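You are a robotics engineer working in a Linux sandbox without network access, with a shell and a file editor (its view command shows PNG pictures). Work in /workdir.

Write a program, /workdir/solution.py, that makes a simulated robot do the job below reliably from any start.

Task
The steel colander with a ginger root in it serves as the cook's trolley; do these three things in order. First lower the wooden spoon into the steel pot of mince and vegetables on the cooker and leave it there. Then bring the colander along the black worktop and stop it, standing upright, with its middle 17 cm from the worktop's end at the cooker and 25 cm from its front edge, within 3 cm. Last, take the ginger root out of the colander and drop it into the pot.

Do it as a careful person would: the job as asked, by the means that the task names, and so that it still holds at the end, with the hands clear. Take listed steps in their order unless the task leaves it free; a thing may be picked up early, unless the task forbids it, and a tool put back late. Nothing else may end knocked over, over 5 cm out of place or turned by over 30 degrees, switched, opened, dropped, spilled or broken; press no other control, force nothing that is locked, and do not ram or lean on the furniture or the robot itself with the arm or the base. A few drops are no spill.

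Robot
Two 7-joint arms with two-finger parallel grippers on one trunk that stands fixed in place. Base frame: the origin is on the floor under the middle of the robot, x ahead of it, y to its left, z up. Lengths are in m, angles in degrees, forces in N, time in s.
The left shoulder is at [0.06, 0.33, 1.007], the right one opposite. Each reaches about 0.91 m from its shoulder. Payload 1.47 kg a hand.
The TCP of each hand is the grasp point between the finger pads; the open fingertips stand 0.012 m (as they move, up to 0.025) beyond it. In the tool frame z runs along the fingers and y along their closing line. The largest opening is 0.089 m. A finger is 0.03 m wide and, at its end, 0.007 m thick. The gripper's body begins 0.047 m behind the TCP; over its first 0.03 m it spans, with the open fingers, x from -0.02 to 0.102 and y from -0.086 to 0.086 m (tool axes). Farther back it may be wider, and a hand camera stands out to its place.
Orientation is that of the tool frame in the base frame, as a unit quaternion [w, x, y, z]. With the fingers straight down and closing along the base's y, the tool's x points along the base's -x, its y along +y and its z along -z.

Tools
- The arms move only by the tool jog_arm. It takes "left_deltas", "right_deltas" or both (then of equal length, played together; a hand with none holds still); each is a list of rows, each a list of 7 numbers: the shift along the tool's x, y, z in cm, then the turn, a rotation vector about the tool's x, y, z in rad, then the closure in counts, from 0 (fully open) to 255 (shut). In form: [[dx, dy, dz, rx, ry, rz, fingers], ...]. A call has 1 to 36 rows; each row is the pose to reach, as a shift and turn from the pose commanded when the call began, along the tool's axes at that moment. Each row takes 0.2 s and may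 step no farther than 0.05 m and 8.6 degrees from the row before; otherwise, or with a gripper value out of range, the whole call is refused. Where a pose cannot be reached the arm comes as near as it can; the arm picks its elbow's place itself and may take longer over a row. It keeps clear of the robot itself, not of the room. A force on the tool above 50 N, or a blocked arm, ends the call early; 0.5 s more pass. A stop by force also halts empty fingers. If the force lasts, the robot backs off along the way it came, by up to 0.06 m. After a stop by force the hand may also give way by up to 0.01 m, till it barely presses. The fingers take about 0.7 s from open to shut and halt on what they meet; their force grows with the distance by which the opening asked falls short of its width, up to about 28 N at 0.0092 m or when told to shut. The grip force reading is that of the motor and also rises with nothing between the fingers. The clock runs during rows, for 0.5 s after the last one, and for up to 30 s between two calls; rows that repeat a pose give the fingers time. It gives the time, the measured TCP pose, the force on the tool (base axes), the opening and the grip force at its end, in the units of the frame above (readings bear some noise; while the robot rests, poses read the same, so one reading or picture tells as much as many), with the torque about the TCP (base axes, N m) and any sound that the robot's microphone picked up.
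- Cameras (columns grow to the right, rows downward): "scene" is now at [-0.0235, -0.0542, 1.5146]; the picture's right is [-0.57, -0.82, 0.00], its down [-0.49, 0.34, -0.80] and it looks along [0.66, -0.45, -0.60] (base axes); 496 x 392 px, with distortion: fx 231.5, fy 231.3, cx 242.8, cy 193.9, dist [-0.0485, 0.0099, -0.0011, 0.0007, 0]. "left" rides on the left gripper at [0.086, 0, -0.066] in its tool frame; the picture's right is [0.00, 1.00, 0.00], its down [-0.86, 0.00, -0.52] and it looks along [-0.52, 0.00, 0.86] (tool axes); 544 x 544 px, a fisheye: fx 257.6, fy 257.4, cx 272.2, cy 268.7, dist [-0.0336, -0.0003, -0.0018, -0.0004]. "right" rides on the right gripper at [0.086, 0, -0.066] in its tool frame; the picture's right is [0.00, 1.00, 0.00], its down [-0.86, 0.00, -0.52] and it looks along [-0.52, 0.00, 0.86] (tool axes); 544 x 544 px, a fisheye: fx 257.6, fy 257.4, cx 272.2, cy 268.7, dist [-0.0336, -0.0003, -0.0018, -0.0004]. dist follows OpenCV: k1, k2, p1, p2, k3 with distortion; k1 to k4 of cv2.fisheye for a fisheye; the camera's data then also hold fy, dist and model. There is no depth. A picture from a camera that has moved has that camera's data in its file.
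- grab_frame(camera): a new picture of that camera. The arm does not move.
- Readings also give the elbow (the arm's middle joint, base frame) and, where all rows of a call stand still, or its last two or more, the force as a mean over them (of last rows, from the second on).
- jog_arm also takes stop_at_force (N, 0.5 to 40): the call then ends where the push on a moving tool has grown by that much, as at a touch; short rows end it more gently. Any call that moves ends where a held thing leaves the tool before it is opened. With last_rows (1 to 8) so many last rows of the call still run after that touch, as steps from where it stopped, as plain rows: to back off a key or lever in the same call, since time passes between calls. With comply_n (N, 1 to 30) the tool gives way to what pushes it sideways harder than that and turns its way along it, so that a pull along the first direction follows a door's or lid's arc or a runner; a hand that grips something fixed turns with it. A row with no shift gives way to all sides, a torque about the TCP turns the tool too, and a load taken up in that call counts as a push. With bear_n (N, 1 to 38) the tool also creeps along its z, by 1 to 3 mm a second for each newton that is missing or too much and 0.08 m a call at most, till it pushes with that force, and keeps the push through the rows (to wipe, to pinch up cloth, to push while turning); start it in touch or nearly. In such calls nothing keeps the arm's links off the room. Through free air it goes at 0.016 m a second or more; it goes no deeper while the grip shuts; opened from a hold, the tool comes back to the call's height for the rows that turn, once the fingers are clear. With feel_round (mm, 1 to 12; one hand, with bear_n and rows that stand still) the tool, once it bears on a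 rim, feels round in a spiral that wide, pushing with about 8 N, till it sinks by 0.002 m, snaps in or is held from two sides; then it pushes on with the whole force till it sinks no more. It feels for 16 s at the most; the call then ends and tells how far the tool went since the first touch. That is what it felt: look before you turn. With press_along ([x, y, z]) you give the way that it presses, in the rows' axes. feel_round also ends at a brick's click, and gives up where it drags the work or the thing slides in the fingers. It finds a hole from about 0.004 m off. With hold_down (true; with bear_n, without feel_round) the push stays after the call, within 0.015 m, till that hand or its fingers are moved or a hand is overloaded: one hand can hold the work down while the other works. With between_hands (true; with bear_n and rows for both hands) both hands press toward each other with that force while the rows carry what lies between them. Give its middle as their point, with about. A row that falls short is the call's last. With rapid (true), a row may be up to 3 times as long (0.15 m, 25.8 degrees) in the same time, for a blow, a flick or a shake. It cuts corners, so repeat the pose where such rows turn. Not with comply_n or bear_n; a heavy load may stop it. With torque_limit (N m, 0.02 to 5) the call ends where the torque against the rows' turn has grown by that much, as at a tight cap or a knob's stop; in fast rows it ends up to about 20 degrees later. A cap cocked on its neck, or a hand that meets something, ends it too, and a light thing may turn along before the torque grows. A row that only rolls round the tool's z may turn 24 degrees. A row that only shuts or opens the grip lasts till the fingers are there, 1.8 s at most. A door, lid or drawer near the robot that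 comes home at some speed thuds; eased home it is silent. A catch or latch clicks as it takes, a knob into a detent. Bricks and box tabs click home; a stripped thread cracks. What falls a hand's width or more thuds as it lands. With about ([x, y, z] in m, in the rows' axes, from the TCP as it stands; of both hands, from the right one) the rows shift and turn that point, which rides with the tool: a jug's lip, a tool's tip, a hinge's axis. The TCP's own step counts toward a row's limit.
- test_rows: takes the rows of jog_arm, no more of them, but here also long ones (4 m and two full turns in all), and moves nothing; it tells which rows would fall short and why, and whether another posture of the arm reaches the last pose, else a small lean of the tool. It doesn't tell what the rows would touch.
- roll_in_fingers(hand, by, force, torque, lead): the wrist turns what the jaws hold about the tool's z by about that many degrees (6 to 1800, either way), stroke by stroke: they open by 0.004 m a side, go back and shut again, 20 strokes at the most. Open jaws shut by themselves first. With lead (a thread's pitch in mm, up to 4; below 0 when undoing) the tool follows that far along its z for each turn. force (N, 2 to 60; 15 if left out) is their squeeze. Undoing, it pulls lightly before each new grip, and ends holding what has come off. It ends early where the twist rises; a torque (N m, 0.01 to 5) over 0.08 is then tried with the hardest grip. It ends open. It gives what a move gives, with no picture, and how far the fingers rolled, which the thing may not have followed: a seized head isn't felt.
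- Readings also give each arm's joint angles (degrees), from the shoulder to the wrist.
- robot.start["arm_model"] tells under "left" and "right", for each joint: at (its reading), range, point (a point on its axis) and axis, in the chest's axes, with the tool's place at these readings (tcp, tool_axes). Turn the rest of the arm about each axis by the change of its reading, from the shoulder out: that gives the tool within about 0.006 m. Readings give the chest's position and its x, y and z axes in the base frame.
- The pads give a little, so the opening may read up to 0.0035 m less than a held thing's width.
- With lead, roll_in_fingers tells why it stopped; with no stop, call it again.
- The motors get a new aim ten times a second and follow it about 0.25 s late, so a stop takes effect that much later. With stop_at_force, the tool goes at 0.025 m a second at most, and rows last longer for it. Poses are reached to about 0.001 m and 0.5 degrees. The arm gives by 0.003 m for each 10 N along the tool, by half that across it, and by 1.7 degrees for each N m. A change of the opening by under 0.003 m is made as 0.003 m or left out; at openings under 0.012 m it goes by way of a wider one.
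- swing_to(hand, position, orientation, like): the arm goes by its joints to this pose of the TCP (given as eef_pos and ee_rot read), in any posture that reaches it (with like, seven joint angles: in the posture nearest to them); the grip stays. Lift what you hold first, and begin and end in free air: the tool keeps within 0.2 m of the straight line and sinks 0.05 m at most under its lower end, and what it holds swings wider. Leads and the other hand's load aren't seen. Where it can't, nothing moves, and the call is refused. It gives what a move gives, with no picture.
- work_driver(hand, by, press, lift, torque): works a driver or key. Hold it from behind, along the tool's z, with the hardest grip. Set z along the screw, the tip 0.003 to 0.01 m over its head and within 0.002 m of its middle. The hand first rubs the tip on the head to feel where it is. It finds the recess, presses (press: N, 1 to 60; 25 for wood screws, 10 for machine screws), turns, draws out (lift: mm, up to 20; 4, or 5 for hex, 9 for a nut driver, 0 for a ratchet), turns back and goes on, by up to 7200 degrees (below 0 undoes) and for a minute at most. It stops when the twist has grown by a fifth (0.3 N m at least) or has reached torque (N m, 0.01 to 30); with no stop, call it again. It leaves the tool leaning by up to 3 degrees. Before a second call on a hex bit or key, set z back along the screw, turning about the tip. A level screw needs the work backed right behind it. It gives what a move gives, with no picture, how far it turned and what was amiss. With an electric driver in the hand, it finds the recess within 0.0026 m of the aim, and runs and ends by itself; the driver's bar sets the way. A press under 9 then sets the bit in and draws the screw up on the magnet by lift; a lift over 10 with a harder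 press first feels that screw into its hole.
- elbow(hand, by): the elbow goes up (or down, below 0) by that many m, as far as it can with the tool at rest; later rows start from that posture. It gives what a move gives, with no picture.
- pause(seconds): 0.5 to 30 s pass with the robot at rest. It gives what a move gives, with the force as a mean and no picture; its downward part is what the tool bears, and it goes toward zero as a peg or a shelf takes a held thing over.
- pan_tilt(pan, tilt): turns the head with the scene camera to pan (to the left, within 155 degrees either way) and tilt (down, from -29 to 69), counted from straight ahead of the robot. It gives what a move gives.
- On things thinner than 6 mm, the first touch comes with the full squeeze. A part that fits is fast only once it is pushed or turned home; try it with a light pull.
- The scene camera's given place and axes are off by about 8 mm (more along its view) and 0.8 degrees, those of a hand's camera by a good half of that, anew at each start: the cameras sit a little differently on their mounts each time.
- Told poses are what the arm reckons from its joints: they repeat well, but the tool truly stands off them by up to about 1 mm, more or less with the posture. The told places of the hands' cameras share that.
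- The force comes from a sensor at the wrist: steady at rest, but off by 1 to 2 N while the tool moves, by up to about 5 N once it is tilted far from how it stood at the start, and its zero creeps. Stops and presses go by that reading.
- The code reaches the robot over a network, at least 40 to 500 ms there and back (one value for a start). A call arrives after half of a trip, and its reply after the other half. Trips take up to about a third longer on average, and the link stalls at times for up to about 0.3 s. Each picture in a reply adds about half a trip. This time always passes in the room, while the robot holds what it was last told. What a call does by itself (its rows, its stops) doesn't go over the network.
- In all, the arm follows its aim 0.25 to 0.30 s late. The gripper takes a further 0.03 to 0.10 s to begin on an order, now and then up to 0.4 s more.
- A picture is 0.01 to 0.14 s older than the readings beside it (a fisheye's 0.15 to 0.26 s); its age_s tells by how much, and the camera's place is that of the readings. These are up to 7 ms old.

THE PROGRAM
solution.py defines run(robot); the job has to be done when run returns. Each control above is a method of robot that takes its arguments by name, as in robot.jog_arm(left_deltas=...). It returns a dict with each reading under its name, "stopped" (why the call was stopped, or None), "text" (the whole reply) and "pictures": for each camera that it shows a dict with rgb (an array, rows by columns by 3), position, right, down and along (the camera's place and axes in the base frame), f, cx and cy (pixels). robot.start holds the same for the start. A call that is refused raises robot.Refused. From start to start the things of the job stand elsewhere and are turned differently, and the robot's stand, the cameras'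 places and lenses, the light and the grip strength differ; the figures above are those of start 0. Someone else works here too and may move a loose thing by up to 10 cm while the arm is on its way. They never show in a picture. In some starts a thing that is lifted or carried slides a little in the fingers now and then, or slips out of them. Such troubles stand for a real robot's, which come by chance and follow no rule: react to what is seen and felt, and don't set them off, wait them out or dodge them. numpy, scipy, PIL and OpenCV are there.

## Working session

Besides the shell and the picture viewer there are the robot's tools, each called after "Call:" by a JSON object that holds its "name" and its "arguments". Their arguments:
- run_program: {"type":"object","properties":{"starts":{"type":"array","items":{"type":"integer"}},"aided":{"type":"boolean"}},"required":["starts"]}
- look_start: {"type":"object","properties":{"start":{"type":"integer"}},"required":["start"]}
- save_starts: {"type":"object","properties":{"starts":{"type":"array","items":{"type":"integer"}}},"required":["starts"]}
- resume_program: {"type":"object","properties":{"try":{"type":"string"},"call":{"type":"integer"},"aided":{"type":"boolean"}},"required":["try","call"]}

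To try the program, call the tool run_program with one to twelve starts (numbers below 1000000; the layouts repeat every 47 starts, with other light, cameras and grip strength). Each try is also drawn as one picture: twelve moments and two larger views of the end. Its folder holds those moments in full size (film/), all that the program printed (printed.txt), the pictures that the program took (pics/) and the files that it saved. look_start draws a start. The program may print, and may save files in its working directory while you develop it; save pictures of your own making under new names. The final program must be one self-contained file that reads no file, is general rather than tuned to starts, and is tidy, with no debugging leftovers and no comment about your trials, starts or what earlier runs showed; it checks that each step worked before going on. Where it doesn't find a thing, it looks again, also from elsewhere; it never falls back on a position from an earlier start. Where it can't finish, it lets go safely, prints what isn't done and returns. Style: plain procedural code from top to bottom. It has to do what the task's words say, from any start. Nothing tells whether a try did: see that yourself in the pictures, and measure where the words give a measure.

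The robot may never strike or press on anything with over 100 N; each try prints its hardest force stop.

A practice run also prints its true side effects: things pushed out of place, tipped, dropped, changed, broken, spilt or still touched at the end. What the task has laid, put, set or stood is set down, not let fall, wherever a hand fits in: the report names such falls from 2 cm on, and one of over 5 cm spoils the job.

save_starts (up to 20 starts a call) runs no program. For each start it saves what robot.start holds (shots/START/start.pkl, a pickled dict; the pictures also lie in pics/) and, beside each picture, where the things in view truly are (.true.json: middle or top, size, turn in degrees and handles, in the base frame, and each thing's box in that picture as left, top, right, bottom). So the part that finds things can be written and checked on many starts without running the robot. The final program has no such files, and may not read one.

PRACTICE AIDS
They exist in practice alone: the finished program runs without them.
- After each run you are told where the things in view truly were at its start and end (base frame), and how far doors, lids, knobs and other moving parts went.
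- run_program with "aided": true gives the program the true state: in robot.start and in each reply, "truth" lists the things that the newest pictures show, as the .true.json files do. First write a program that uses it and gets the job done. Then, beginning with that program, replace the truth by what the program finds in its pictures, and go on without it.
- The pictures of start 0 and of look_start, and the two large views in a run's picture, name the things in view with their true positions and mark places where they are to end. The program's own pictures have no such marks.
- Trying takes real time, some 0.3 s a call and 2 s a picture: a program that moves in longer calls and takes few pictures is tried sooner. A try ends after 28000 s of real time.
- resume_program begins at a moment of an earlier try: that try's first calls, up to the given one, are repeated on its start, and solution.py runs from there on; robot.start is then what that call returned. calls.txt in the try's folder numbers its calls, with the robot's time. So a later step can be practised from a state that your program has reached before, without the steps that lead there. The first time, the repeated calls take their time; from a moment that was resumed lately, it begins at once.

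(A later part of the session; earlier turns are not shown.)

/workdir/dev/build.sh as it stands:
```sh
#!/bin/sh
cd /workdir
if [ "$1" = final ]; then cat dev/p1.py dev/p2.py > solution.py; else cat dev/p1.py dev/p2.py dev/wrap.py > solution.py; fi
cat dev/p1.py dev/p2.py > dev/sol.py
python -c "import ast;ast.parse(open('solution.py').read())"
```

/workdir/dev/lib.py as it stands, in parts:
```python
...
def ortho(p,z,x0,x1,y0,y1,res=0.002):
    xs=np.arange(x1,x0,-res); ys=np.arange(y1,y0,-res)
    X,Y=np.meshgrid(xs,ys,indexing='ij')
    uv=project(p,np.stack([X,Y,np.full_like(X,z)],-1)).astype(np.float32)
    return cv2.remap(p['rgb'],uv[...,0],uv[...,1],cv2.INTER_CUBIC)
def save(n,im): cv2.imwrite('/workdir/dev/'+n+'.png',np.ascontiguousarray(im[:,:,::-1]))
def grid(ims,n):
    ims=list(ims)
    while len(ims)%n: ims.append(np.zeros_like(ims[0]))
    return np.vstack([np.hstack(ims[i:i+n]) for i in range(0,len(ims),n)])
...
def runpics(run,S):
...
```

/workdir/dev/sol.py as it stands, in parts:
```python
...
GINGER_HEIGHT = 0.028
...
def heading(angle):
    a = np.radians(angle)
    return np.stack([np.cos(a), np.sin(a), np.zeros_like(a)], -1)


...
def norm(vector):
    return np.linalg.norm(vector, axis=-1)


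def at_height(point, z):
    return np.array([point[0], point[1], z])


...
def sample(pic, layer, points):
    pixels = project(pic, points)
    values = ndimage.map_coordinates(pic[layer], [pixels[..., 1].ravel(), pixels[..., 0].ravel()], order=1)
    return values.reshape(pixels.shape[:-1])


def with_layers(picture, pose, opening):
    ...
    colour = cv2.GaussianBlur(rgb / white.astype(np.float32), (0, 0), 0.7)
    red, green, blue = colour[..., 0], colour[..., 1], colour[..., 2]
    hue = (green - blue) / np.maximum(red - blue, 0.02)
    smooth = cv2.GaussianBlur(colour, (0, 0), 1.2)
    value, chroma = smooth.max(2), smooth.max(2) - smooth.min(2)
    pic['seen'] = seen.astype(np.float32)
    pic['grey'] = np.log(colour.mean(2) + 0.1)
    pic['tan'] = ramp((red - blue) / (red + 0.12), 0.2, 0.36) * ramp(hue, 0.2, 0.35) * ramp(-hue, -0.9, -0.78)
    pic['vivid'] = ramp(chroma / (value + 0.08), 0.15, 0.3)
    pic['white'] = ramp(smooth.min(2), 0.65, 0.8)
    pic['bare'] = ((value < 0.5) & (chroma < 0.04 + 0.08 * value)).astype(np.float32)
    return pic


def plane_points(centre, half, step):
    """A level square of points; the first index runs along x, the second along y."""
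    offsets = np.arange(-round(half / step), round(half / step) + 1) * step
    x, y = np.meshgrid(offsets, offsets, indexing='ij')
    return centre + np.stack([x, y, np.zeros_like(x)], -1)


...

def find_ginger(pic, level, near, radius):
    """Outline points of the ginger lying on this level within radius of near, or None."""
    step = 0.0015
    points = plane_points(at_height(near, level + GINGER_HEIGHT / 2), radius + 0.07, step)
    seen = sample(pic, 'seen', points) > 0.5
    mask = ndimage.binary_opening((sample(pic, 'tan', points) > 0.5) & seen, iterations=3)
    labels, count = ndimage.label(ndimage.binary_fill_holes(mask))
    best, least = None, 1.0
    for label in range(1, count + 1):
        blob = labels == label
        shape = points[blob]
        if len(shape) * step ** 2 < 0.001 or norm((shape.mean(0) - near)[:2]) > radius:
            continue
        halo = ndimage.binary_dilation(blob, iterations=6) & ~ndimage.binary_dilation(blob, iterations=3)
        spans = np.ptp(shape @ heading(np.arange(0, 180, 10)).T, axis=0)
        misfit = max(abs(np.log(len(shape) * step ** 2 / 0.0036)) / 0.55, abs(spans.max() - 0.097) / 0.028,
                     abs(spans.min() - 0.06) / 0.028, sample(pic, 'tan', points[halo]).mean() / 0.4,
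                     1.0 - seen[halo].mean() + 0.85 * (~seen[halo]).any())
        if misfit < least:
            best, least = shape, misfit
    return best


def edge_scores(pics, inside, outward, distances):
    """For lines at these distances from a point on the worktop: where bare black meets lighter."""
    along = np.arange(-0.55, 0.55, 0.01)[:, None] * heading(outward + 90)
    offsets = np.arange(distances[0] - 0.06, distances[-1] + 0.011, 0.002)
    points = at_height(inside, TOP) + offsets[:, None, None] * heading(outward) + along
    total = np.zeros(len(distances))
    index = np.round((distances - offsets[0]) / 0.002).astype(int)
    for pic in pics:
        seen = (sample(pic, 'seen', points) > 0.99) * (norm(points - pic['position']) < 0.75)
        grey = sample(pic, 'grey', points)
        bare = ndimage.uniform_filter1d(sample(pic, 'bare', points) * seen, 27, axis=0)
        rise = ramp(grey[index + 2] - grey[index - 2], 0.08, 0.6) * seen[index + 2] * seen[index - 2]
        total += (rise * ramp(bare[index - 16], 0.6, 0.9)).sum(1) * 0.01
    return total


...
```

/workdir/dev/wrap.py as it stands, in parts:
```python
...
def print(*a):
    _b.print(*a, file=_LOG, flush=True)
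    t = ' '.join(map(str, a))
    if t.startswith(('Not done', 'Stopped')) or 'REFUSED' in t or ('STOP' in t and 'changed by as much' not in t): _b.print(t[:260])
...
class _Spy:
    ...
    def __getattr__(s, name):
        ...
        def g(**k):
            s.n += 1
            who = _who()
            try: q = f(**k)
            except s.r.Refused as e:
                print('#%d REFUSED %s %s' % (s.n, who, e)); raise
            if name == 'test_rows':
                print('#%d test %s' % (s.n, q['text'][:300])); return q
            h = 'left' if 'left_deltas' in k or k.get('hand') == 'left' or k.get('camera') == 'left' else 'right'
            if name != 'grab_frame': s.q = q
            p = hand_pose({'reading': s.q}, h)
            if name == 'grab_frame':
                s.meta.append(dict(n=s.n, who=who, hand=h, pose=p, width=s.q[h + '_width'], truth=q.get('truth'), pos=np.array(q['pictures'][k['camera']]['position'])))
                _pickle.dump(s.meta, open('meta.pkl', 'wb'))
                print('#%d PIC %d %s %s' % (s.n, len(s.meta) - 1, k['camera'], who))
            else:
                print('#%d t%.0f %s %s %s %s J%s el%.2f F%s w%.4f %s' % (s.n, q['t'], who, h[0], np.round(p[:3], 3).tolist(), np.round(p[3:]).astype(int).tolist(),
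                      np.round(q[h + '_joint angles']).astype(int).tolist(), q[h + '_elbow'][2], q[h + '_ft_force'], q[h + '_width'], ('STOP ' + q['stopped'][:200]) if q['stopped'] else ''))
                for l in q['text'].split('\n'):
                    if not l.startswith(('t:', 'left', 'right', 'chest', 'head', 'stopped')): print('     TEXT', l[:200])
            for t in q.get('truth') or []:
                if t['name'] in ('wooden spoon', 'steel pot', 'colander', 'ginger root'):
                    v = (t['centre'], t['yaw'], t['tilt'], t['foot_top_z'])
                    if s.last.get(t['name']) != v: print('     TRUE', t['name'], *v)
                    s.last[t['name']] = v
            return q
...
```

```bash
cd /workdir; sed -n '/^#17 /,/^#50 /p' runs/011_start2/log.txt | cut -c1-190; echo ======3; grep -v "^#.* t[0-9]" runs/011_start3/log.txt | grep -v "Done" | cut -c1-150 | grep -n "take_\|TRUE colander\|find_ginger\|plan_\|SHORT" | head -60; echo =====7; tail -22 runs/011_start7/log.txt | cut -c1-190; grep -c SHORT runs/011*/log.txt; grep -h TEXT runs/011*/log.txt | sort | uniq -c | head
```

```text
#17 PIC 5 left take_spoon<spoon_into_pot<run
  > find_spoon ([0.307, 0.212, 0.926], -6.063, 0.733) (0.2s)
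#18 t42 take_spoon<spoon_into_pot<run l [0.494, 0.192, 0.968] [-6, -6, 0] J[0, 2, 17, 114, 1, 70, 11] el1.30 F[0.1, 0.0, 0.1] w0.0499 
#19 t44 lower<take_spoon<spoon_into_pot l [0.494, 0.192, 0.943] [-6, -6, 0] J[0, 3, 17, 116, 0, 66, 11] el1.30 F[0.2, -0.2, 0.4] w0.0499 STOP stopped in row 5 (left hand): the force on the t
  > lower 0.001 (0.0s)
#20 t46 take_spoon<spoon_into_pot<run l [0.494, 0.192, 0.945] [-6, -6, 0] J[0, 3, 17, 116, 0, 67, 11] el1.30 F[0.0, -0.2, 0.0] w0.0499 
#21 t47 set_fingers<take_spoon<spoon_into_pot l [0.495, 0.191, 0.946] [-6, -6, 0] J[1, 3, 17, 116, 0, 67, 11] el1.30 F[0.0, -0.1, 0.1] w0.0151 
     TRUE wooden spoon [0.475, 0.194, 0.926] 174.0 1 [0.92, 0.932]
  > take_spoon (left, {tip: [-0.185, -0.001, 0.039], axes: arr(3, 3) mean [0.299, -0.333, -0.364], yaw: -5.866}) (1.9s)
#22 PIC 6 left lower_spoon<spoon_into_pot<run
#23 t49 lower_spoon<spoon_into_pot<run l [0.495, 0.191, 1.037] [-6, -6, 0] J[1, 0, 16, 104, 1, 81, 11] el1.30 F[0.2, 0.3, 0.5] w0.0000 STOP stopped in row 5 (left hand): the held thing left 
     TRUE wooden spoon [0.479, 0.193, 0.926] 174.0 0 [0.92, 0.932]
#24 PIC 7 left lower_spoon<spoon_into_pot<run
  > lower_spoon False (0.4s)
#25 t52 rise<travel<look_at l [0.495, 0.191, 1.136] [-6, -6, 0] J[1, 3, 16, 85, 1, 98, 12] el1.30 F[0.2, 0.0, -0.4] w0.0887 
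#26 t54 travel<look_at<locate_spoon l [0.406, 0.219, 1.218] [-18, 31, 0] J[4, -42, 8, 123, 9, 68, -8] el1.26 F[0.1, -0.3, -0.3] w0.0887 
#27 PIC 8 left look_at<locate_spoon<spoon_into_pot
  > find_spoon ([0.318, 0.218, 0.926], -6.688, 0.543) (0.3s)
  > find_colander ([0.478, -0.074, 1.045], 0.677) (0.1s)
  > find_handles 90.000 (0.0s)
  > plan_spoon (left, (0.190, 0.000, -6.000)) (1.6s)
#28 t59 travel<take_spoon<spoon_into_pot l [0.504, 0.195, 1.135] [-7, -6, 0] J[1, 5, 16, 83, 0, 99, 10] el1.30 F[-0.1, -0.6, -0.1] w0.0508 
#29 t61 travel<take_spoon<spoon_into_pot l [0.505, 0.196, 1.028] [-7, -6, 0] J[1, 2, 16, 103, 1, 81, 10] el1.30 F[0.2, 0.0, 0.2] w0.0508 
#30 PIC 9 left take_spoon<spoon_into_pot<run
  > find_spoon ([0.315, 0.214, 0.926], -6.090, 0.736) (0.2s)
#31 t63 take_spoon<spoon_into_pot<run l [0.502, 0.194, 0.968] [-6, -6, 0] J[1, 4, 16, 112, 0, 71, 11] el1.30 F[0.1, -0.1, 0.1] w0.0508 
#32 t65 lower<take_spoon<spoon_into_pot l [0.502, 0.194, 0.943] [-6, -6, 0] J[2, 4, 16, 115, 0, 66, 11] el1.29 F[0.0, -0.1, 0.5] w0.0508 STOP stopped in row 5 (left hand): the force on the t
  > lower 0.001 (0.0s)
#33 t66 take_spoon<spoon_into_pot<run l [0.502, 0.194, 0.945] [-6, -6, 0] J[2, 4, 16, 115, 0, 67, 11] el1.29 F[0.2, 0.0, -0.1] w0.0508 
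#34 t68 set_fingers<take_spoon<spoon_into_pot l [0.502, 0.194, 0.946] [-6, -6, 0] J[2, 4, 16, 115, 0, 67, 11] el1.29 F[0.5, 0.1, 1.9] w0.0148 
     TRUE wooden spoon [0.48, 0.197, 0.926] 175.0 2 [0.919, 0.932]
  > take_spoon (left, {tip: [-0.185, -0.0, 0.038], axes: arr(3, 3) mean [0.299, -0.332, -0.365], yaw: -5.969}) (1.9s)
#35 PIC 10 left lower_spoon<spoon_into_pot<run
#36 t71 lower_spoon<spoon_into_pot<run l [0.502, 0.194, 1.082] [-6, -6, 0] J[2, 2, 15, 95, 1, 89, 11] el1.30 F[0.3, 0.1, -0.1] w0.0000 STOP stopped in row 7 (left hand): the held thing left 
     TRUE wooden spoon [0.502, 0.194, 0.926] 173.0 0 [0.92, 0.932]
#37 PIC 11 left lower_spoon<spoon_into_pot<run
  > lower_spoon False (0.4s)
#38 t72 rise<travel<look_at l [0.501, 0.194, 1.135] [-6, -6, 0] J[2, 4, 15, 84, 0, 98, 11] el1.30 F[0.1, 0.1, 0.0] w0.0884 
#39 t75 travel<look_at<locate_spoon l [0.4, 0.223, 1.219] [-17, 31, 0] J[5, -43, 7, 123, 8, 69, -7] el1.26 F[0.3, -0.1, 0.0] w0.0884 
#40 PIC 12 left look_at<locate_spoon<spoon_into_pot
  > find_spoon ([0.352, 0.217, 0.926], -6.630, 0.577) (0.3s)
  > find_colander ([0.479, -0.073, 1.045], 0.672) (0.2s)
  > find_handles 90.000 (0.0s)
  > plan_spoon (left, (0.190, 0.000, -6.000)) (1.5s)
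#41 t80 travel<take_spoon<spoon_into_pot l [0.539, 0.194, 1.135] [-7, -6, 0] J[3, 12, 15, 74, -2, 100, 11] el1.28 F[0.2, -0.1, 0.1] w0.0505 
#42 t82 travel<take_spoon<spoon_into_pot l [0.538, 0.195, 1.028] [-6, -6, 0] J[2, 9, 14, 95, -1, 82, 10] el1.29 F[-0.3, -0.2, 0.1] w0.0505 
#43 PIC 13 left take_spoon<spoon_into_pot<run
  > find_spoon ([0.339, 0.217, 0.926], -6.954, 0.731) (0.2s)
#44 t84 take_spoon<spoon_into_pot<run l [0.525, 0.194, 0.968] [-7, -6, 0] J[2, 8, 14, 107, -1, 72, 10] el1.29 F[0.1, 0.2, 0.4] w0.0505 
#45 t86 lower<take_spoon<spoon_into_pot l [0.525, 0.194, 0.943] [-7, -6, 0] J[3, 9, 14, 109, -2, 68, 10] el1.29 F[0.2, 0.1, 0.6] w0.0508 STOP stopped in row 5 (left hand): the force on the t
  > lower 0.001 (0.0s)
#46 t87 take_spoon<spoon_into_pot<run l [0.525, 0.194, 0.945] [-7, -6, 0] J[3, 9, 14, 109, -2, 68, 11] el1.29 F[0.3, 0.1, -0.1] w0.0505 
#47 t89 set_fingers<take_spoon<spoon_into_pot l [0.525, 0.194, 0.946] [-7, -6, 0] J[3, 9, 14, 109, -2, 68, 11] el1.29 F[0.5, -0.1, 1.7] w0.0148 
     TRUE wooden spoon [0.503, 0.197, 0.926] 174.0 1 [0.92, 0.932]
  > take_spoon (left, {tip: [-0.185, -0.0, 0.04], axes: arr(3, 3) mean [0.297, -0.33, -0.369], yaw: -6.750}) (1.8s)
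#48 PIC 14 left lower_spoon<spoon_into_pot<run
#49 t92 lower_spoon<spoon_into_pot<run l [0.525, 0.195, 1.101] [-7, -6, 0] J[3, 8, 14, 85, -1, 94, 10] el1.29 F[0.3, 0.0, -0.2] w0.0148 
     TRUE wooden spoon [0.502, 0.198, 1.081] 174.0 1 [1.075, 1.088]
#50 PIC 15 left lower_spoon<spoon_into_pot<run
======3
3:     TRUE colander [0.33, -0.63, 0.982] -90.0 0 [0.92, 1.045]
25:  > plan_spoon (right, (0.170, 0.000, 0.000)) (0.8s)
26:#14 PIC 5 right take_spoon<spoon_into_pot<run
30:  > take_spoon None (1.1s)
36:  > plan_spoon (right, (0.270, 0.000, -6.000)) (0.5s)
37:#24 PIC 7 right take_spoon<spoon_into_pot<run
41:  > take_spoon (right, {tip: [-0.265, 0.0, 0.047], axes: arr(3, 3) mean [0.299, -0.333, -0.365], yaw: -11.146}) (0.8s)
67:  > find_ginger None (0.0s)
68:  > plan_slide ([0.287, -0.412, 0.92]) (0.9s)
73:     TRUE colander [0.329, -0.631, 0.983] -90.0 0 [0.92, 1.045]
74:     TRUE colander [0.288, -0.415, 0.983] -88.0 1 [0.919, 1.048]
75:     TRUE colander [0.288, -0.414, 0.982] -88.0 0 [0.92, 1.045]
79:  > find_ginger None (0.0s)
82:  > find_ginger arr(1836, 3) mean [0.417, -0.637, 0.934] (0.0s)
83:  > plan_ginger (right, [0.417, -0.634, 0.945, 285.0, 12.0, 0.0]) (0.3s)
84:#67 PIC 20 right take_ginger<load_colander<run
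85:  > find_ginger arr(1847, 3) mean [0.417, -0.635, 0.934] (0.0s)
86:#70 PIC 21 right take_ginger<load_colander<run
89:#73 PIC 22 right take_ginger<load_colander<run
91:#75 PIC 23 right take_ginger<load_colander<run
93:  > take_ginger (right, {outline: arr(74, 3) mean [0.002, 0.001, 0.012], pose: [0.417, -0.631, 0.945, 285.0, 12.0, 0.0], height: 0.025}) (0.7s)
104:  > find_ginger arr(1665, 3) mean [0.286, -0.421, 0.952] (0.0s)
105:  > plan_slide ([0.348, -0.458, 0.92], [0.426, -0.471, 0.92]) (0.9s)
110:     TRUE colander [0.287, -0.414, 0.983] -88.0 0 [0.92, 1.045]
111:     TRUE colander [0.348, -0.451, 0.983] -90.0 0 [0.92, 1.045]
113:     TRUE colander [0.426, -0.467, 0.983] -89.0 0 [0.92, 1.045]
115:     TRUE colander [0.426, -0.467, 0.982] -89.0 0 [0.92, 1.045]
120:  > find_ginger arr(1703, 3) mean [0.415, -0.471, 0.952] (0.0s)
121:  > plan_ginger (right, [0.413, -0.475, 0.964, 230.0, 12.0, 0.0]) (0.1s)
122:#99 PIC 28 right take_ginger<ginger_into_pot<run
123:  > find_ginger arr(1761, 3) mean [0.416, -0.464, 0.952] (0.0s)
124:#102 PIC 29 right take_ginger<ginger_into_pot<run
126:     TRUE colander [0.428, -0.468, 0.982] -89.0 0 [0.92, 1.045]
128:#105 PIC 30 right take_ginger<ginger_into_pot<run
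130:#107 PIC 31 right take_ginger<ginger_into_pot<run
131:  > take_ginger (right, {outline: arr(69, 3) mean [-0.006, 0.0, 0.011], pose: [0.414, -0.468, 0.964, 230.0, 12.0, 0.0], height: 0.026}) (0.5s)
=====7
  > lower 0.001 (0.0s)
#79 t164 set_fingers<slide_colander<colander_to_goal r [0.434, -0.417, 1.054] [60, 0, 1] J[13, -20, -22, 121, -7, 78, -66] el1.30 F[-0.2, -0.4, 1.0] w0.0132 
     TRUE colander [0.337, -0.359, 0.983] -93.0 0 [0.92, 1.045]
     TRUE ginger root [0.334, -0.354, 0.956] -66.0 0 [0.942, 0.97]
#80 t171 slide_colander<colander_to_goal<run r [0.572, -0.435, 1.055] [60, 0, 0] J[11, 10, -26, 91, 5, 80, -75] el1.29 F[-2.6, 0.3, 4.6] w0.0132 
     TRUE colander [0.474, -0.378, 0.982] -92.0 0 [0.92, 1.045]
     TRUE ginger root [0.466, -0.37, 0.956] -63.0 0 [0.942, 0.97]
#81 t173 slide_colander<colander_to_goal<run r [0.577, -0.469, 1.055] [59, 0, 0] J[8, 12, -27, 89, 6, 80, -78] el1.28 F[-0.9, 2.6, 7.0] w0.0132 
     TRUE colander [0.48, -0.41, 0.983] -94.0 0 [0.92, 1.045]
     TRUE ginger root [0.471, -0.4, 0.956] -65.0 0 [0.942, 0.97]
#82 t175 set_fingers<slide_colander<colander_to_goal r [0.577, -0.469, 1.055] [59, 0, 0] J[8, 12, -27, 89, 6, 80, -78] el1.28 F[-0.1, 0.0, 0.1] w0.0444 
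     TRUE colander [0.48, -0.41, 0.982] -94.0 0 [0.92, 1.045]
#83 t177 rise<slide_colander<colander_to_goal r [0.575, -0.47, 1.119] [60, 0, -1] J[7, 14, -27, 77, 6, 90, -79] el1.28 F[-0.2, 0.2, 0.0] w0.0444 
#84 t178 rise<travel<look_at r [0.575, -0.47, 1.135] [60, 0, -1] J[6, 14, -27, 73, 6, 94, -79] el1.28 F[-0.2, -0.1, -0.3] w0.0888 
#85 t182 travel<look_at<locate_colander r [0.358, -0.362, 1.224] [-7, 31, 1] J[-3, -53, -1, 127, -2, 75, 2] el1.23 F[-0.8, -1.4, -0.6] w0.0888 
#86 PIC 25 right look_at<locate_colander<colander_to_goal
  > find_colander ([0.474, -0.409, 1.045], 0.646) (0.1s)
  > find_handles 87.000 (0.0s)
Done: bringing the colander to its place
  > find_ginger None (0.0s)
Not done: dropping the ginger into the pot
#87 t185 park<run<run r [0.351, -0.369, 1.299] [0, 31, 0] J[0, -45, -5, 108, -1, 86, -5] el1.25 F[-0.8, -1.4, -0.7] w0.0888 
runs/011_start1/log.txt:0
runs/011_start2/log.txt:0
runs/011_start3/log.txt:0
runs/011_start4/log.txt:0
runs/011_start5/log.txt:0
runs/011_start6/log.txt:0
runs/011_start7/log.txt:0
runs/011_start8/log.txt:0
```

```bash
cd /workdir; sed -n '/^#11 /,/^#42 /p' runs/011_start3/log.txt | cut -c1-170; cd dev; cat > t4.py <<'E'
import sol as S
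from sol import *
from lib import runpics,save,grid,ortho
ims=[]
for r,i in (('011_start7',25),('011_start7',23),('011_start3',5),('011_start3',7)):
    p=runpics(r,S)[i]
    ims+= [p['rgb'], np.repeat((p['tan']*p['seen']*255).astype(np.uint8)[...,None],3,2)]
save('v',cv2.resize(grid(ims,4),None,fx=.75,fy=.75,interpolation=cv2.INTER_AREA))
E
python t4.py
```

```text
#11 t29 travel<look_at<locate_spoon r [0.356, -0.379, 1.219] [-10, 31, 0] J[-10, -53, 0, 127, 1, 74, 0] el1.23 F[-0.2, -0.3, -0.1] w0.0888 
#12 PIC 4 right look_at<locate_spoon<spoon_into_pot
  > find_spoon ([0.158, -0.347, 0.926], -10.500, 0.636) (0.3s)
  > find_colander ([0.328, -0.632, 1.045], 0.806) (0.2s)
  > find_handles 90.000 (0.0s)
  > plan_spoon (right, (0.170, 0.000, 0.000)) (0.8s)
#13 t33 travel<take_spoon<spoon_into_pot r [0.325, -0.378, 1.026] [-10, 0, 0] J[-10, -42, 0, 143, 0, 80, 0] el1.26 F[0.1, 0.1, 0.4] w0.0499 
#14 PIC 5 right take_spoon<spoon_into_pot<run
  > find_spoon ([0.151, -0.344, 0.926], -10.416, 0.863) (0.2s)
#15 t35 take_spoon<spoon_into_pot<run r [0.318, -0.375, 0.966] [-10, 0, 0] J[-11, -43, 1, 153, 1, 70, 0] el1.26 F[-0.2, -0.2, 0.1] w0.0499 
     TRUE wooden spoon [0.322, -0.423, 0.926] 169.0 0 [0.92, 0.932]
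#16 t37 lower<take_spoon<spoon_into_pot r [0.318, -0.375, 0.943] [-10, 0, 0] J[-11, -42, 1, 156, 1, 66, 0] el1.26 F[0.0, 0.0, 0.4] w0.0499 STOP stopped in row 5 (right ha
  > lower 0.003 (0.0s)
#17 t38 take_spoon<spoon_into_pot<run r [0.318, -0.374, 0.945] [-10, 0, 0] J[-11, -42, 1, 156, 1, 66, 0] el1.26 F[-0.1, 0.1, -0.2] w0.0499 
#18 t40 set_fingers<take_spoon<spoon_into_pot r [0.318, -0.374, 0.945] [-10, 0, 0] J[-11, -42, 1, 156, 1, 66, 0] el1.26 F[-0.2, 0.0, 0.1] w0.0000 
#19 t42 set_fingers<take_spoon<spoon_into_pot r [0.318, -0.374, 0.946] [-10, 0, 0] J[-11, -42, 1, 156, 1, 66, 0] el1.26 F[0.1, 0.0, 0.1] w0.0499 
  > take_spoon None (1.1s)
#20 t44 travel<look_at<locate_spoon r [0.356, -0.383, 1.218] [-10, 31, 0] J[-11, -53, 0, 128, 0, 74, 0] el1.23 F[0.1, -0.1, 0.0] w0.0888 
     TRUE wooden spoon [0.322, -0.426, 0.926] 169.0 0 [0.92, 0.932]
#21 PIC 6 right look_at<locate_spoon<spoon_into_pot
  > find_spoon ([0.161, -0.402, 0.926], -10.452, 0.573) (0.3s)
  > find_colander ([0.328, -0.632, 1.045], 0.806) (0.2s)
  > find_handles 90.000 (0.0s)
  > plan_spoon (right, (0.270, 0.000, -6.000)) (0.5s)
#22 t48 travel<take_spoon<spoon_into_pot r [0.424, -0.451, 1.135] [-10, -6, 0] J[-12, -12, -5, 101, -2, 97, -7] el1.30 F[-0.4, 0.4, 0.5] w0.0499 
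#23 t49 travel<take_spoon<spoon_into_pot r [0.424, -0.45, 1.028] [-10, -6, 0] J[-12, -13, -5, 120, -2, 80, -6] el1.30 F[-0.1, 0.1, 0.4] w0.0499 
#24 PIC 7 right take_spoon<spoon_into_pot<run
  > find_spoon ([0.167, -0.399, 0.926], -11.105, 0.795) (0.2s)
#25 t51 take_spoon<spoon_into_pot<run r [0.429, -0.45, 0.967] [-11, -6, 0] J[-12, -11, -6, 127, -2, 69, -5] el1.31 F[-0.1, 0.1, 0.2] w0.0499 
#26 t53 lower<take_spoon<spoon_into_pot r [0.43, -0.451, 0.944] [-11, -6, 0] J[-12, -10, -6, 130, -2, 65, -6] el1.30 F[0.1, -0.1, 0.6] w0.0499 STOP stopped in row 5 (righ
  > lower 0.002 (0.0s)
#27 t55 take_spoon<spoon_into_pot<run r [0.429, -0.45, 0.946] [-11, -6, 0] J[-12, -10, -6, 130, -2, 66, -6] el1.31 F[-0.2, -0.2, 0.1] w0.0499 
#28 t56 set_fingers<take_spoon<spoon_into_pot r [0.43, -0.45, 0.947] [-11, -6, 0] J[-12, -10, -6, 130, -2, 66, -6] el1.31 F[0.0, -0.3, 1.7] w0.0131 
     TRUE wooden spoon [0.321, -0.429, 0.926] 169.0 1 [0.92, 0.932]
  > take_spoon (right, {tip: [-0.265, 0.0, 0.047], axes: arr(3, 3) mean [0.299, -0.333, -0.365], yaw: -11.146}) (0.8s)
#29 PIC 8 right lower_spoon<spoon_into_pot<run
#30 t59 lower_spoon<spoon_into_pot<run r [0.431, -0.451, 1.105] [-11, -6, 0] J[-11, -12, -6, 106, -2, 92, -6] el1.31 F[-0.3, 0.1, -0.3] w0.0131 
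     TRUE wooden spoon [0.322, -0.429, 1.084] 169.0 1 [1.078, 1.091]
#31 PIC 9 right lower_spoon<spoon_into_pot<run
#32 t63 lower_spoon<spoon_into_pot<run r [0.536, -0.381, 1.106] [-89, -6, 10] J[-12, -7, 2, 105, 8, 74, 78] el1.30 F[0.1, -0.5, -0.1] w0.0131 
     TRUE wooden spoon [0.54, -0.271, 1.085] 90.0 10 [1.075, 1.094]
#33 PIC 10 right lower_spoon<spoon_into_pot<run
     TRUE wooden spoon [0.54, -0.27, 1.085] 90.0 10 [1.075, 1.095]
#34 t65 lower_spoon<spoon_into_pot<run r [0.675, -0.308, 1.104] [-89, -5, 10] J[-5, 21, 7, 70, 3, 79, 90] el1.26 F[0.0, -0.2, -0.2] w0.0131 
     TRUE wooden spoon [0.679, -0.198, 1.083] 90.0 10 [1.073, 1.093]
#35 PIC 11 right lower_spoon<spoon_into_pot<run
     TRUE wooden spoon [0.679, -0.198, 1.084] 90.0 10 [1.074, 1.094]
#36 t68 lower_spoon<spoon_into_pot<run r [0.675, -0.263, 1.117] [-89, 21, 10] J[12, 26, 3, 61, -24, 88, 103] el1.25 F[0.2, -0.2, -0.2] w0.0131 
     TRUE wooden spoon [0.679, -0.173, 1.05] 90.0 28 [0.971, 1.128]
#37 PIC 12 right lower_spoon<spoon_into_pot<run
     TRUE wooden spoon [0.679, -0.173, 1.05] 90.0 28 [0.972, 1.128]
#38 t70 lower<lower_spoon<spoon_into_pot r [0.675, -0.263, 1.086] [-89, 20, 10] J[12, 25, 3, 69, -23, 82, 105] el1.25 F[-0.2, 0.3, 0.4] w0.0131 STOP stopped in row 6 (rig
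     TRUE wooden spoon [0.678, -0.171, 1.024] 90.0 25 [0.952, 1.095]
  > lower 0.020 (0.0s)
#39 PIC 13 right lower_spoon<spoon_into_pot<run
     TRUE wooden spoon [0.678, -0.171, 1.024] 90.0 25 [0.952, 1.096]
#40 t72 set_fingers<lower_spoon<spoon_into_pot r [0.675, -0.263, 1.086] [-89, 20, 10] J[12, 25, 3, 69, -23, 83, 105] el1.25 F[-0.4, 0.2, 0.3] w0.0320 
     TRUE wooden spoon [0.678, -0.162, 1.02] 93.0 23 [0.953, 1.087]
#41 t74 lower_spoon<spoon_into_pot<run r [0.676, -0.262, 1.131] [-89, 21, 10] J[13, 28, 3, 56, -24, 91, 101] el1.24 F[-0.3, 0.0, 0.1] w0.0320 
     TRUE wooden spoon [0.679, -0.161, 1.02] 94.0 23 [0.952, 1.087]
#42 t76 lower_spoon<spoon_into_pot<run r [0.675, -0.309, 1.136] [-89, -6, 10] J[-4, 23, 6, 61, 3, 85, 91] el1.26 F[0.2, -0.3, 0.2] w0.0320 
```

View /workdir/dev/v.png

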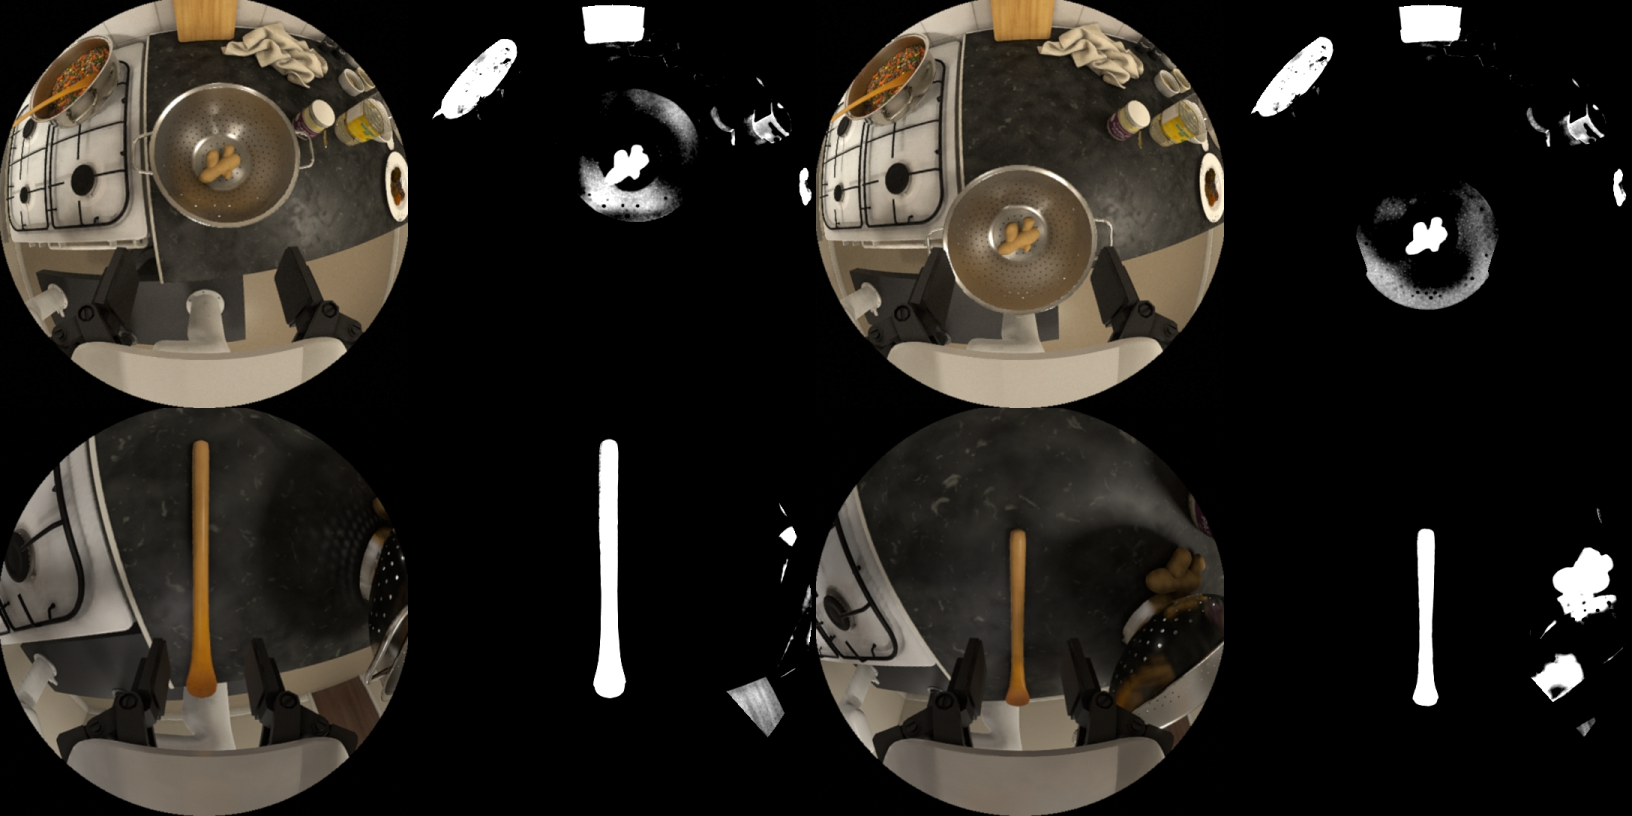

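```bash
cd /workdir/dev; cat > t5.py <<'E'
import sol as S
from sol import *
from lib import runpics,save,grid,ortho
ims=[[],[],[],[]]
for r in ['011_start%d'%i for i in (1,2,3,4,5,6,8)]:
    P=runpics(r,S)
    a=[p for p in P if 'locate_pot<ginger' in p['meta']['who']][-1]
    b=[p for p in P if 'colander_to_goal' in p['meta']['who'] and 'look_at' in p['meta']['who']][-1]
    for k,p,n,z in ((0,a,'steel pot',.99),(2,b,'colander',.97)):
        c=p['truth'][n]['centre']
        im=ortho(p,z,c[0]-.17,c[0]+.17,c[1]-.17,c[1]+.17,.0015)[:226,:226]
        ims[k].append(im); f=im.astype(float)
        w=np.clip((f[...,0]-f[...,2])*2,0,255).astype(np.uint8)
        ims[k+1].append(np.repeat(w[...,None],3,2))
save('v',grid(sum(ims,[]),7))
E
python t5.py
```

```text
(no output)
```

View /workdir/dev/v.png

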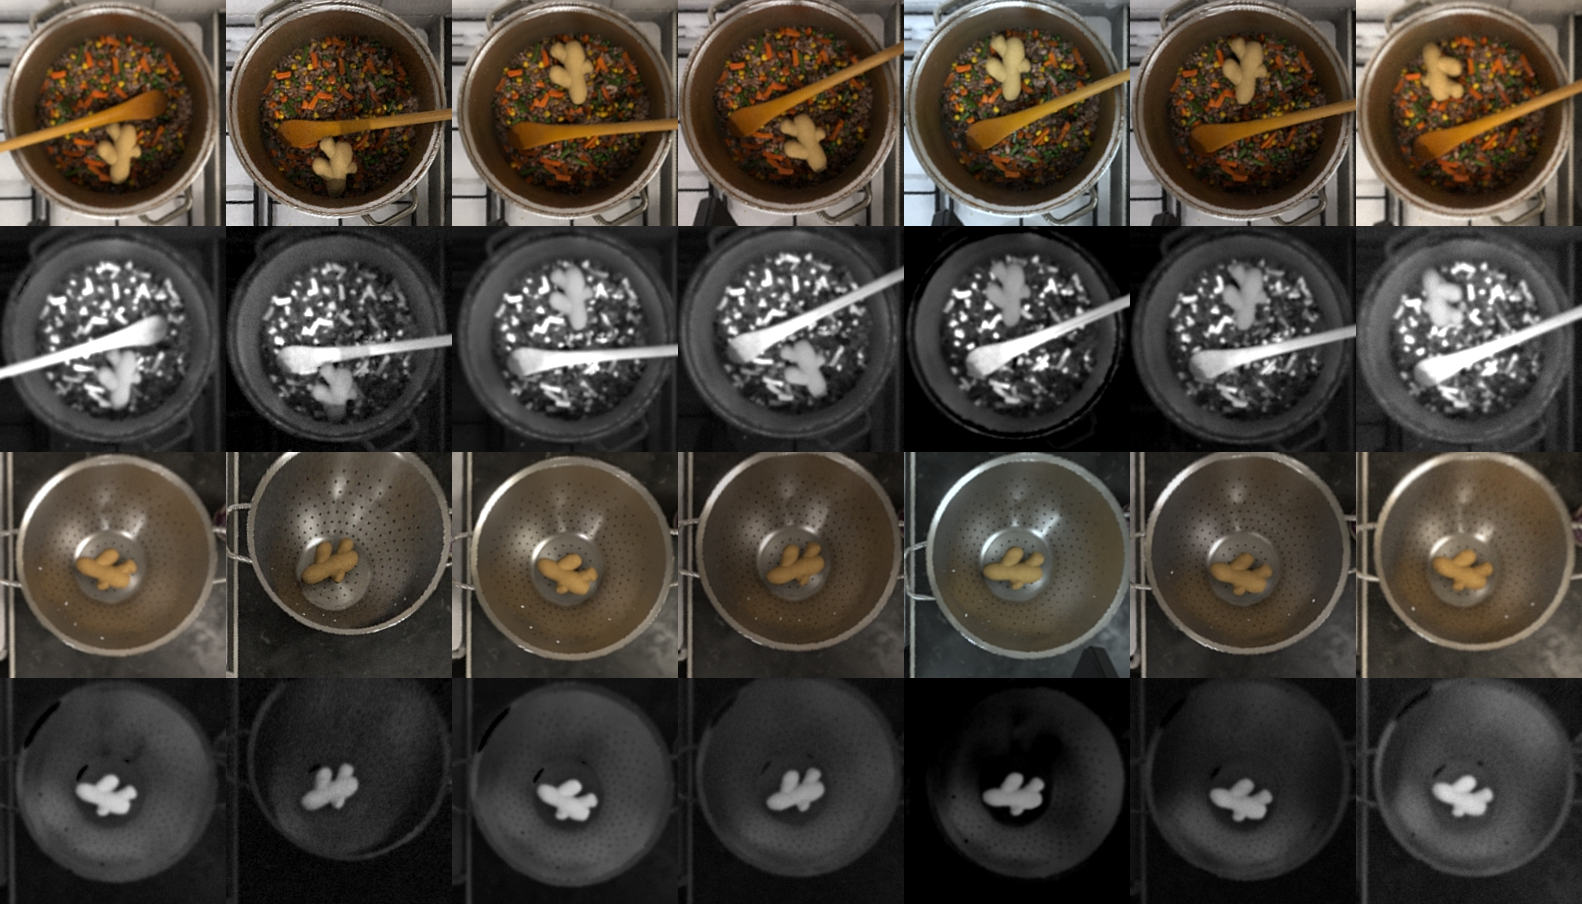

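```bash
cd /workdir; python - <<'E'
s=open('dev/p1.py').read()
a=s.index('def find_ginger'); b=s.index('def edge_scores')
s=s[:a]+'''def find_ginger(pic, level, near, radius):
    """Outline points of the ginger lying on this level within radius of near, or None."""
    step = 0.0015
    points = plane_points(at_height(near, level + GINGER_HEIGHT / 2), radius + 0.07, step)
    seen = sample(pic, 'seen', points) > 0.5
    pale = ndimage.grey_opening(sample(pic, 'pale', points) * seen, footprint=norm(plane_points(0, 3, 1)) < 3.2)
    best, most = None, 0.35
    for limit in np.geomspace(0.05, 0.5, 16):
        labels, _ = ndimage.label(pale > limit)
        areas = np.bincount(labels.ravel()) * step ** 2
        for label in np.flatnonzero((areas > 0.002) & (areas < 0.0062)):
            blob = labels == label
            shape = points[blob]
            spans = np.ptp(shape @ heading(np.arange(0, 180, 10)).T, axis=0)
            if norm((shape.mean(0) - near)[:2]) > radius or abs(spans.max() - 0.097) > 0.026 or spans.min() < 0.034:
                continue
            halo = ndimage.binary_dilation(blob, iterations=3) & ~blob
            edge = blob & ~ndimage.binary_erosion(blob, iterations=3)
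            contrast = 1 - pale[halo].mean() / pale[edge].mean() - abs(limit / np.median(pale[blob]) - 0.55) / 2
            if contrast > most and seen[halo].all():
                best, most = shape, contrast
    return best


'''+s[b:]
s=s.replace("""    pic['vivid'] =""","""    pic['pale'] = np.maximum(np.min([red - blue, 2 * (green - blue), 3 * (red - green), 2 * blue], 0), 0.0)
    pic['vivid'] =""")
open('dev/p1.py','w').write(s)
E
sh dev/build.sh; cd dev; cat > t6.py <<'E'
import sys,glob,os,time
import sol as S
from sol import *
from lib import runpics,save,grid,ortho
bad=[]
for r in sorted(sum([glob.glob('../runs/%s*'%a) for a in sys.argv[1:]],[])):
    r=os.path.basename(r); P=runpics(r,S); o=r+' '
    for i,p in enumerate(P):
        t=p['truth'].get('ginger root')
        if t is None or p['meta']['width']<0.08: 
            continue
        c=np.array(t['centre']); 
        if 'pot<ginger' not in p['meta']['who'] and 'ginger' not in p['meta']['who'] and 'load_col' not in p['meta']['who'] and 'to_goal' not in p['meta']['who']: continue
        sh=find_ginger(p,c[2]-.014,c,.06)
        if sh is None: o+=' %d:--'%i; bad.append((r,i,p,c))
        else:
            sp=np.ptp(sh@heading(np.arange(0,180,10)).T,axis=0)
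            o+=' %d:%.0f/%.0f/%.0fx%.0f'%(i,1000*norm((sh.mean(0)-c)[:2]),len(sh)*.0225,sp.max()*1000,sp.min()*1000)
    print(o,flush=True)
ims=[]
for r,i,p,c in bad[:40]:
    a=ortho(p,c[2],c[0]-.1,c[0]+.1,c[1]-.1,c[1]+.1,.0013)[:150,:150].copy(); cv2.putText(a,r[-7:]+' %d'%i,(2,12),0,.4,(255,255,0)); ims.append(a)
if ims: save('v',grid(ims,8))
E
python t6.py 010 011
```

```text
010_start0  13:-- 15:8/44/100x68 16:8/40/97x66 17:9/39/97x66 18:8/37/96x65 19:8/38/96x65 23:9/38/96x64 25:8/37/94x63 26:9/36/94x63 27:8/38/96x63 31:8/40/99x65
011_start1  13:-- 15:4/49/102x72 16:3/44/100x69 17:3/40/98x66 18:4/41/99x67 19:4/36/95x63 23:3/38/95x64 25:2/37/95x64 26:4/36/93x63 27:3/37/95x62 31:2/37/90x65
011_start2  21:-- 23:11/51/105x74 24:10/50/103x74 25:8/41/99x68 26:2/38/98x66 27:2/40/100x67 31:0/37/95x64 33:2/39/97x64 34:1/39/96x65 35:2/36/95x64 36:1/37/98x58 40:8/36/85x67
011_start3  15:-- 17:8/45/101x69 18:7/43/100x68 19:8/40/98x67 20:6/39/98x66 21:5/38/97x66 25:8/39/96x65 27:10/36/94x63 28:5/36/95x63 29:4/38/98x65 33:6/43/99x67
011_start4  13:-- 15:15/48/104x71 16:14/46/102x70 17:14/41/98x66 18:12/39/97x66 19:11/39/97x66 23:11/38/95x64 25:14/40/98x65 26:13/36/95x63 27:12/37/97x65 31:13/39/95x67
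011_start5  13:-- 15:12/48/103x71 16:11/42/99x68 17:10/40/99x67 18:10/39/98x66 19:8/40/99x67 23:7/41/98x67 25:9/37/97x64 26:9/38/97x64 27:8/38/98x64 31:11/43/99x68
011_start6  15:5/49/104x72 16:6/53/105x74 17:5/42/100x69 18:8/41/99x68 19:7/40/99x67 20:6/41/100x68 24:7/42/99x67 26:5/37/95x64 27:6/38/96x63 28:6/41/101x66 32:6/43/100x70
011_start7  13:-- 15:2/50/104x73 16:2/44/100x69 17:5/40/99x67 18:3/40/98x66 19:5/42/102x68 23:6/37/95x64 25:5/38/96x64
011_start8  13:-- 15:4/51/105x73 16:3/46/100x71 17:2/43/100x68 18:3/40/97x67 19:3/39/97x65 23:3/39/96x64 25:4/37/93x63 26:10/36/95x61 27:11/39/100x63 31:13/45/108x68
```

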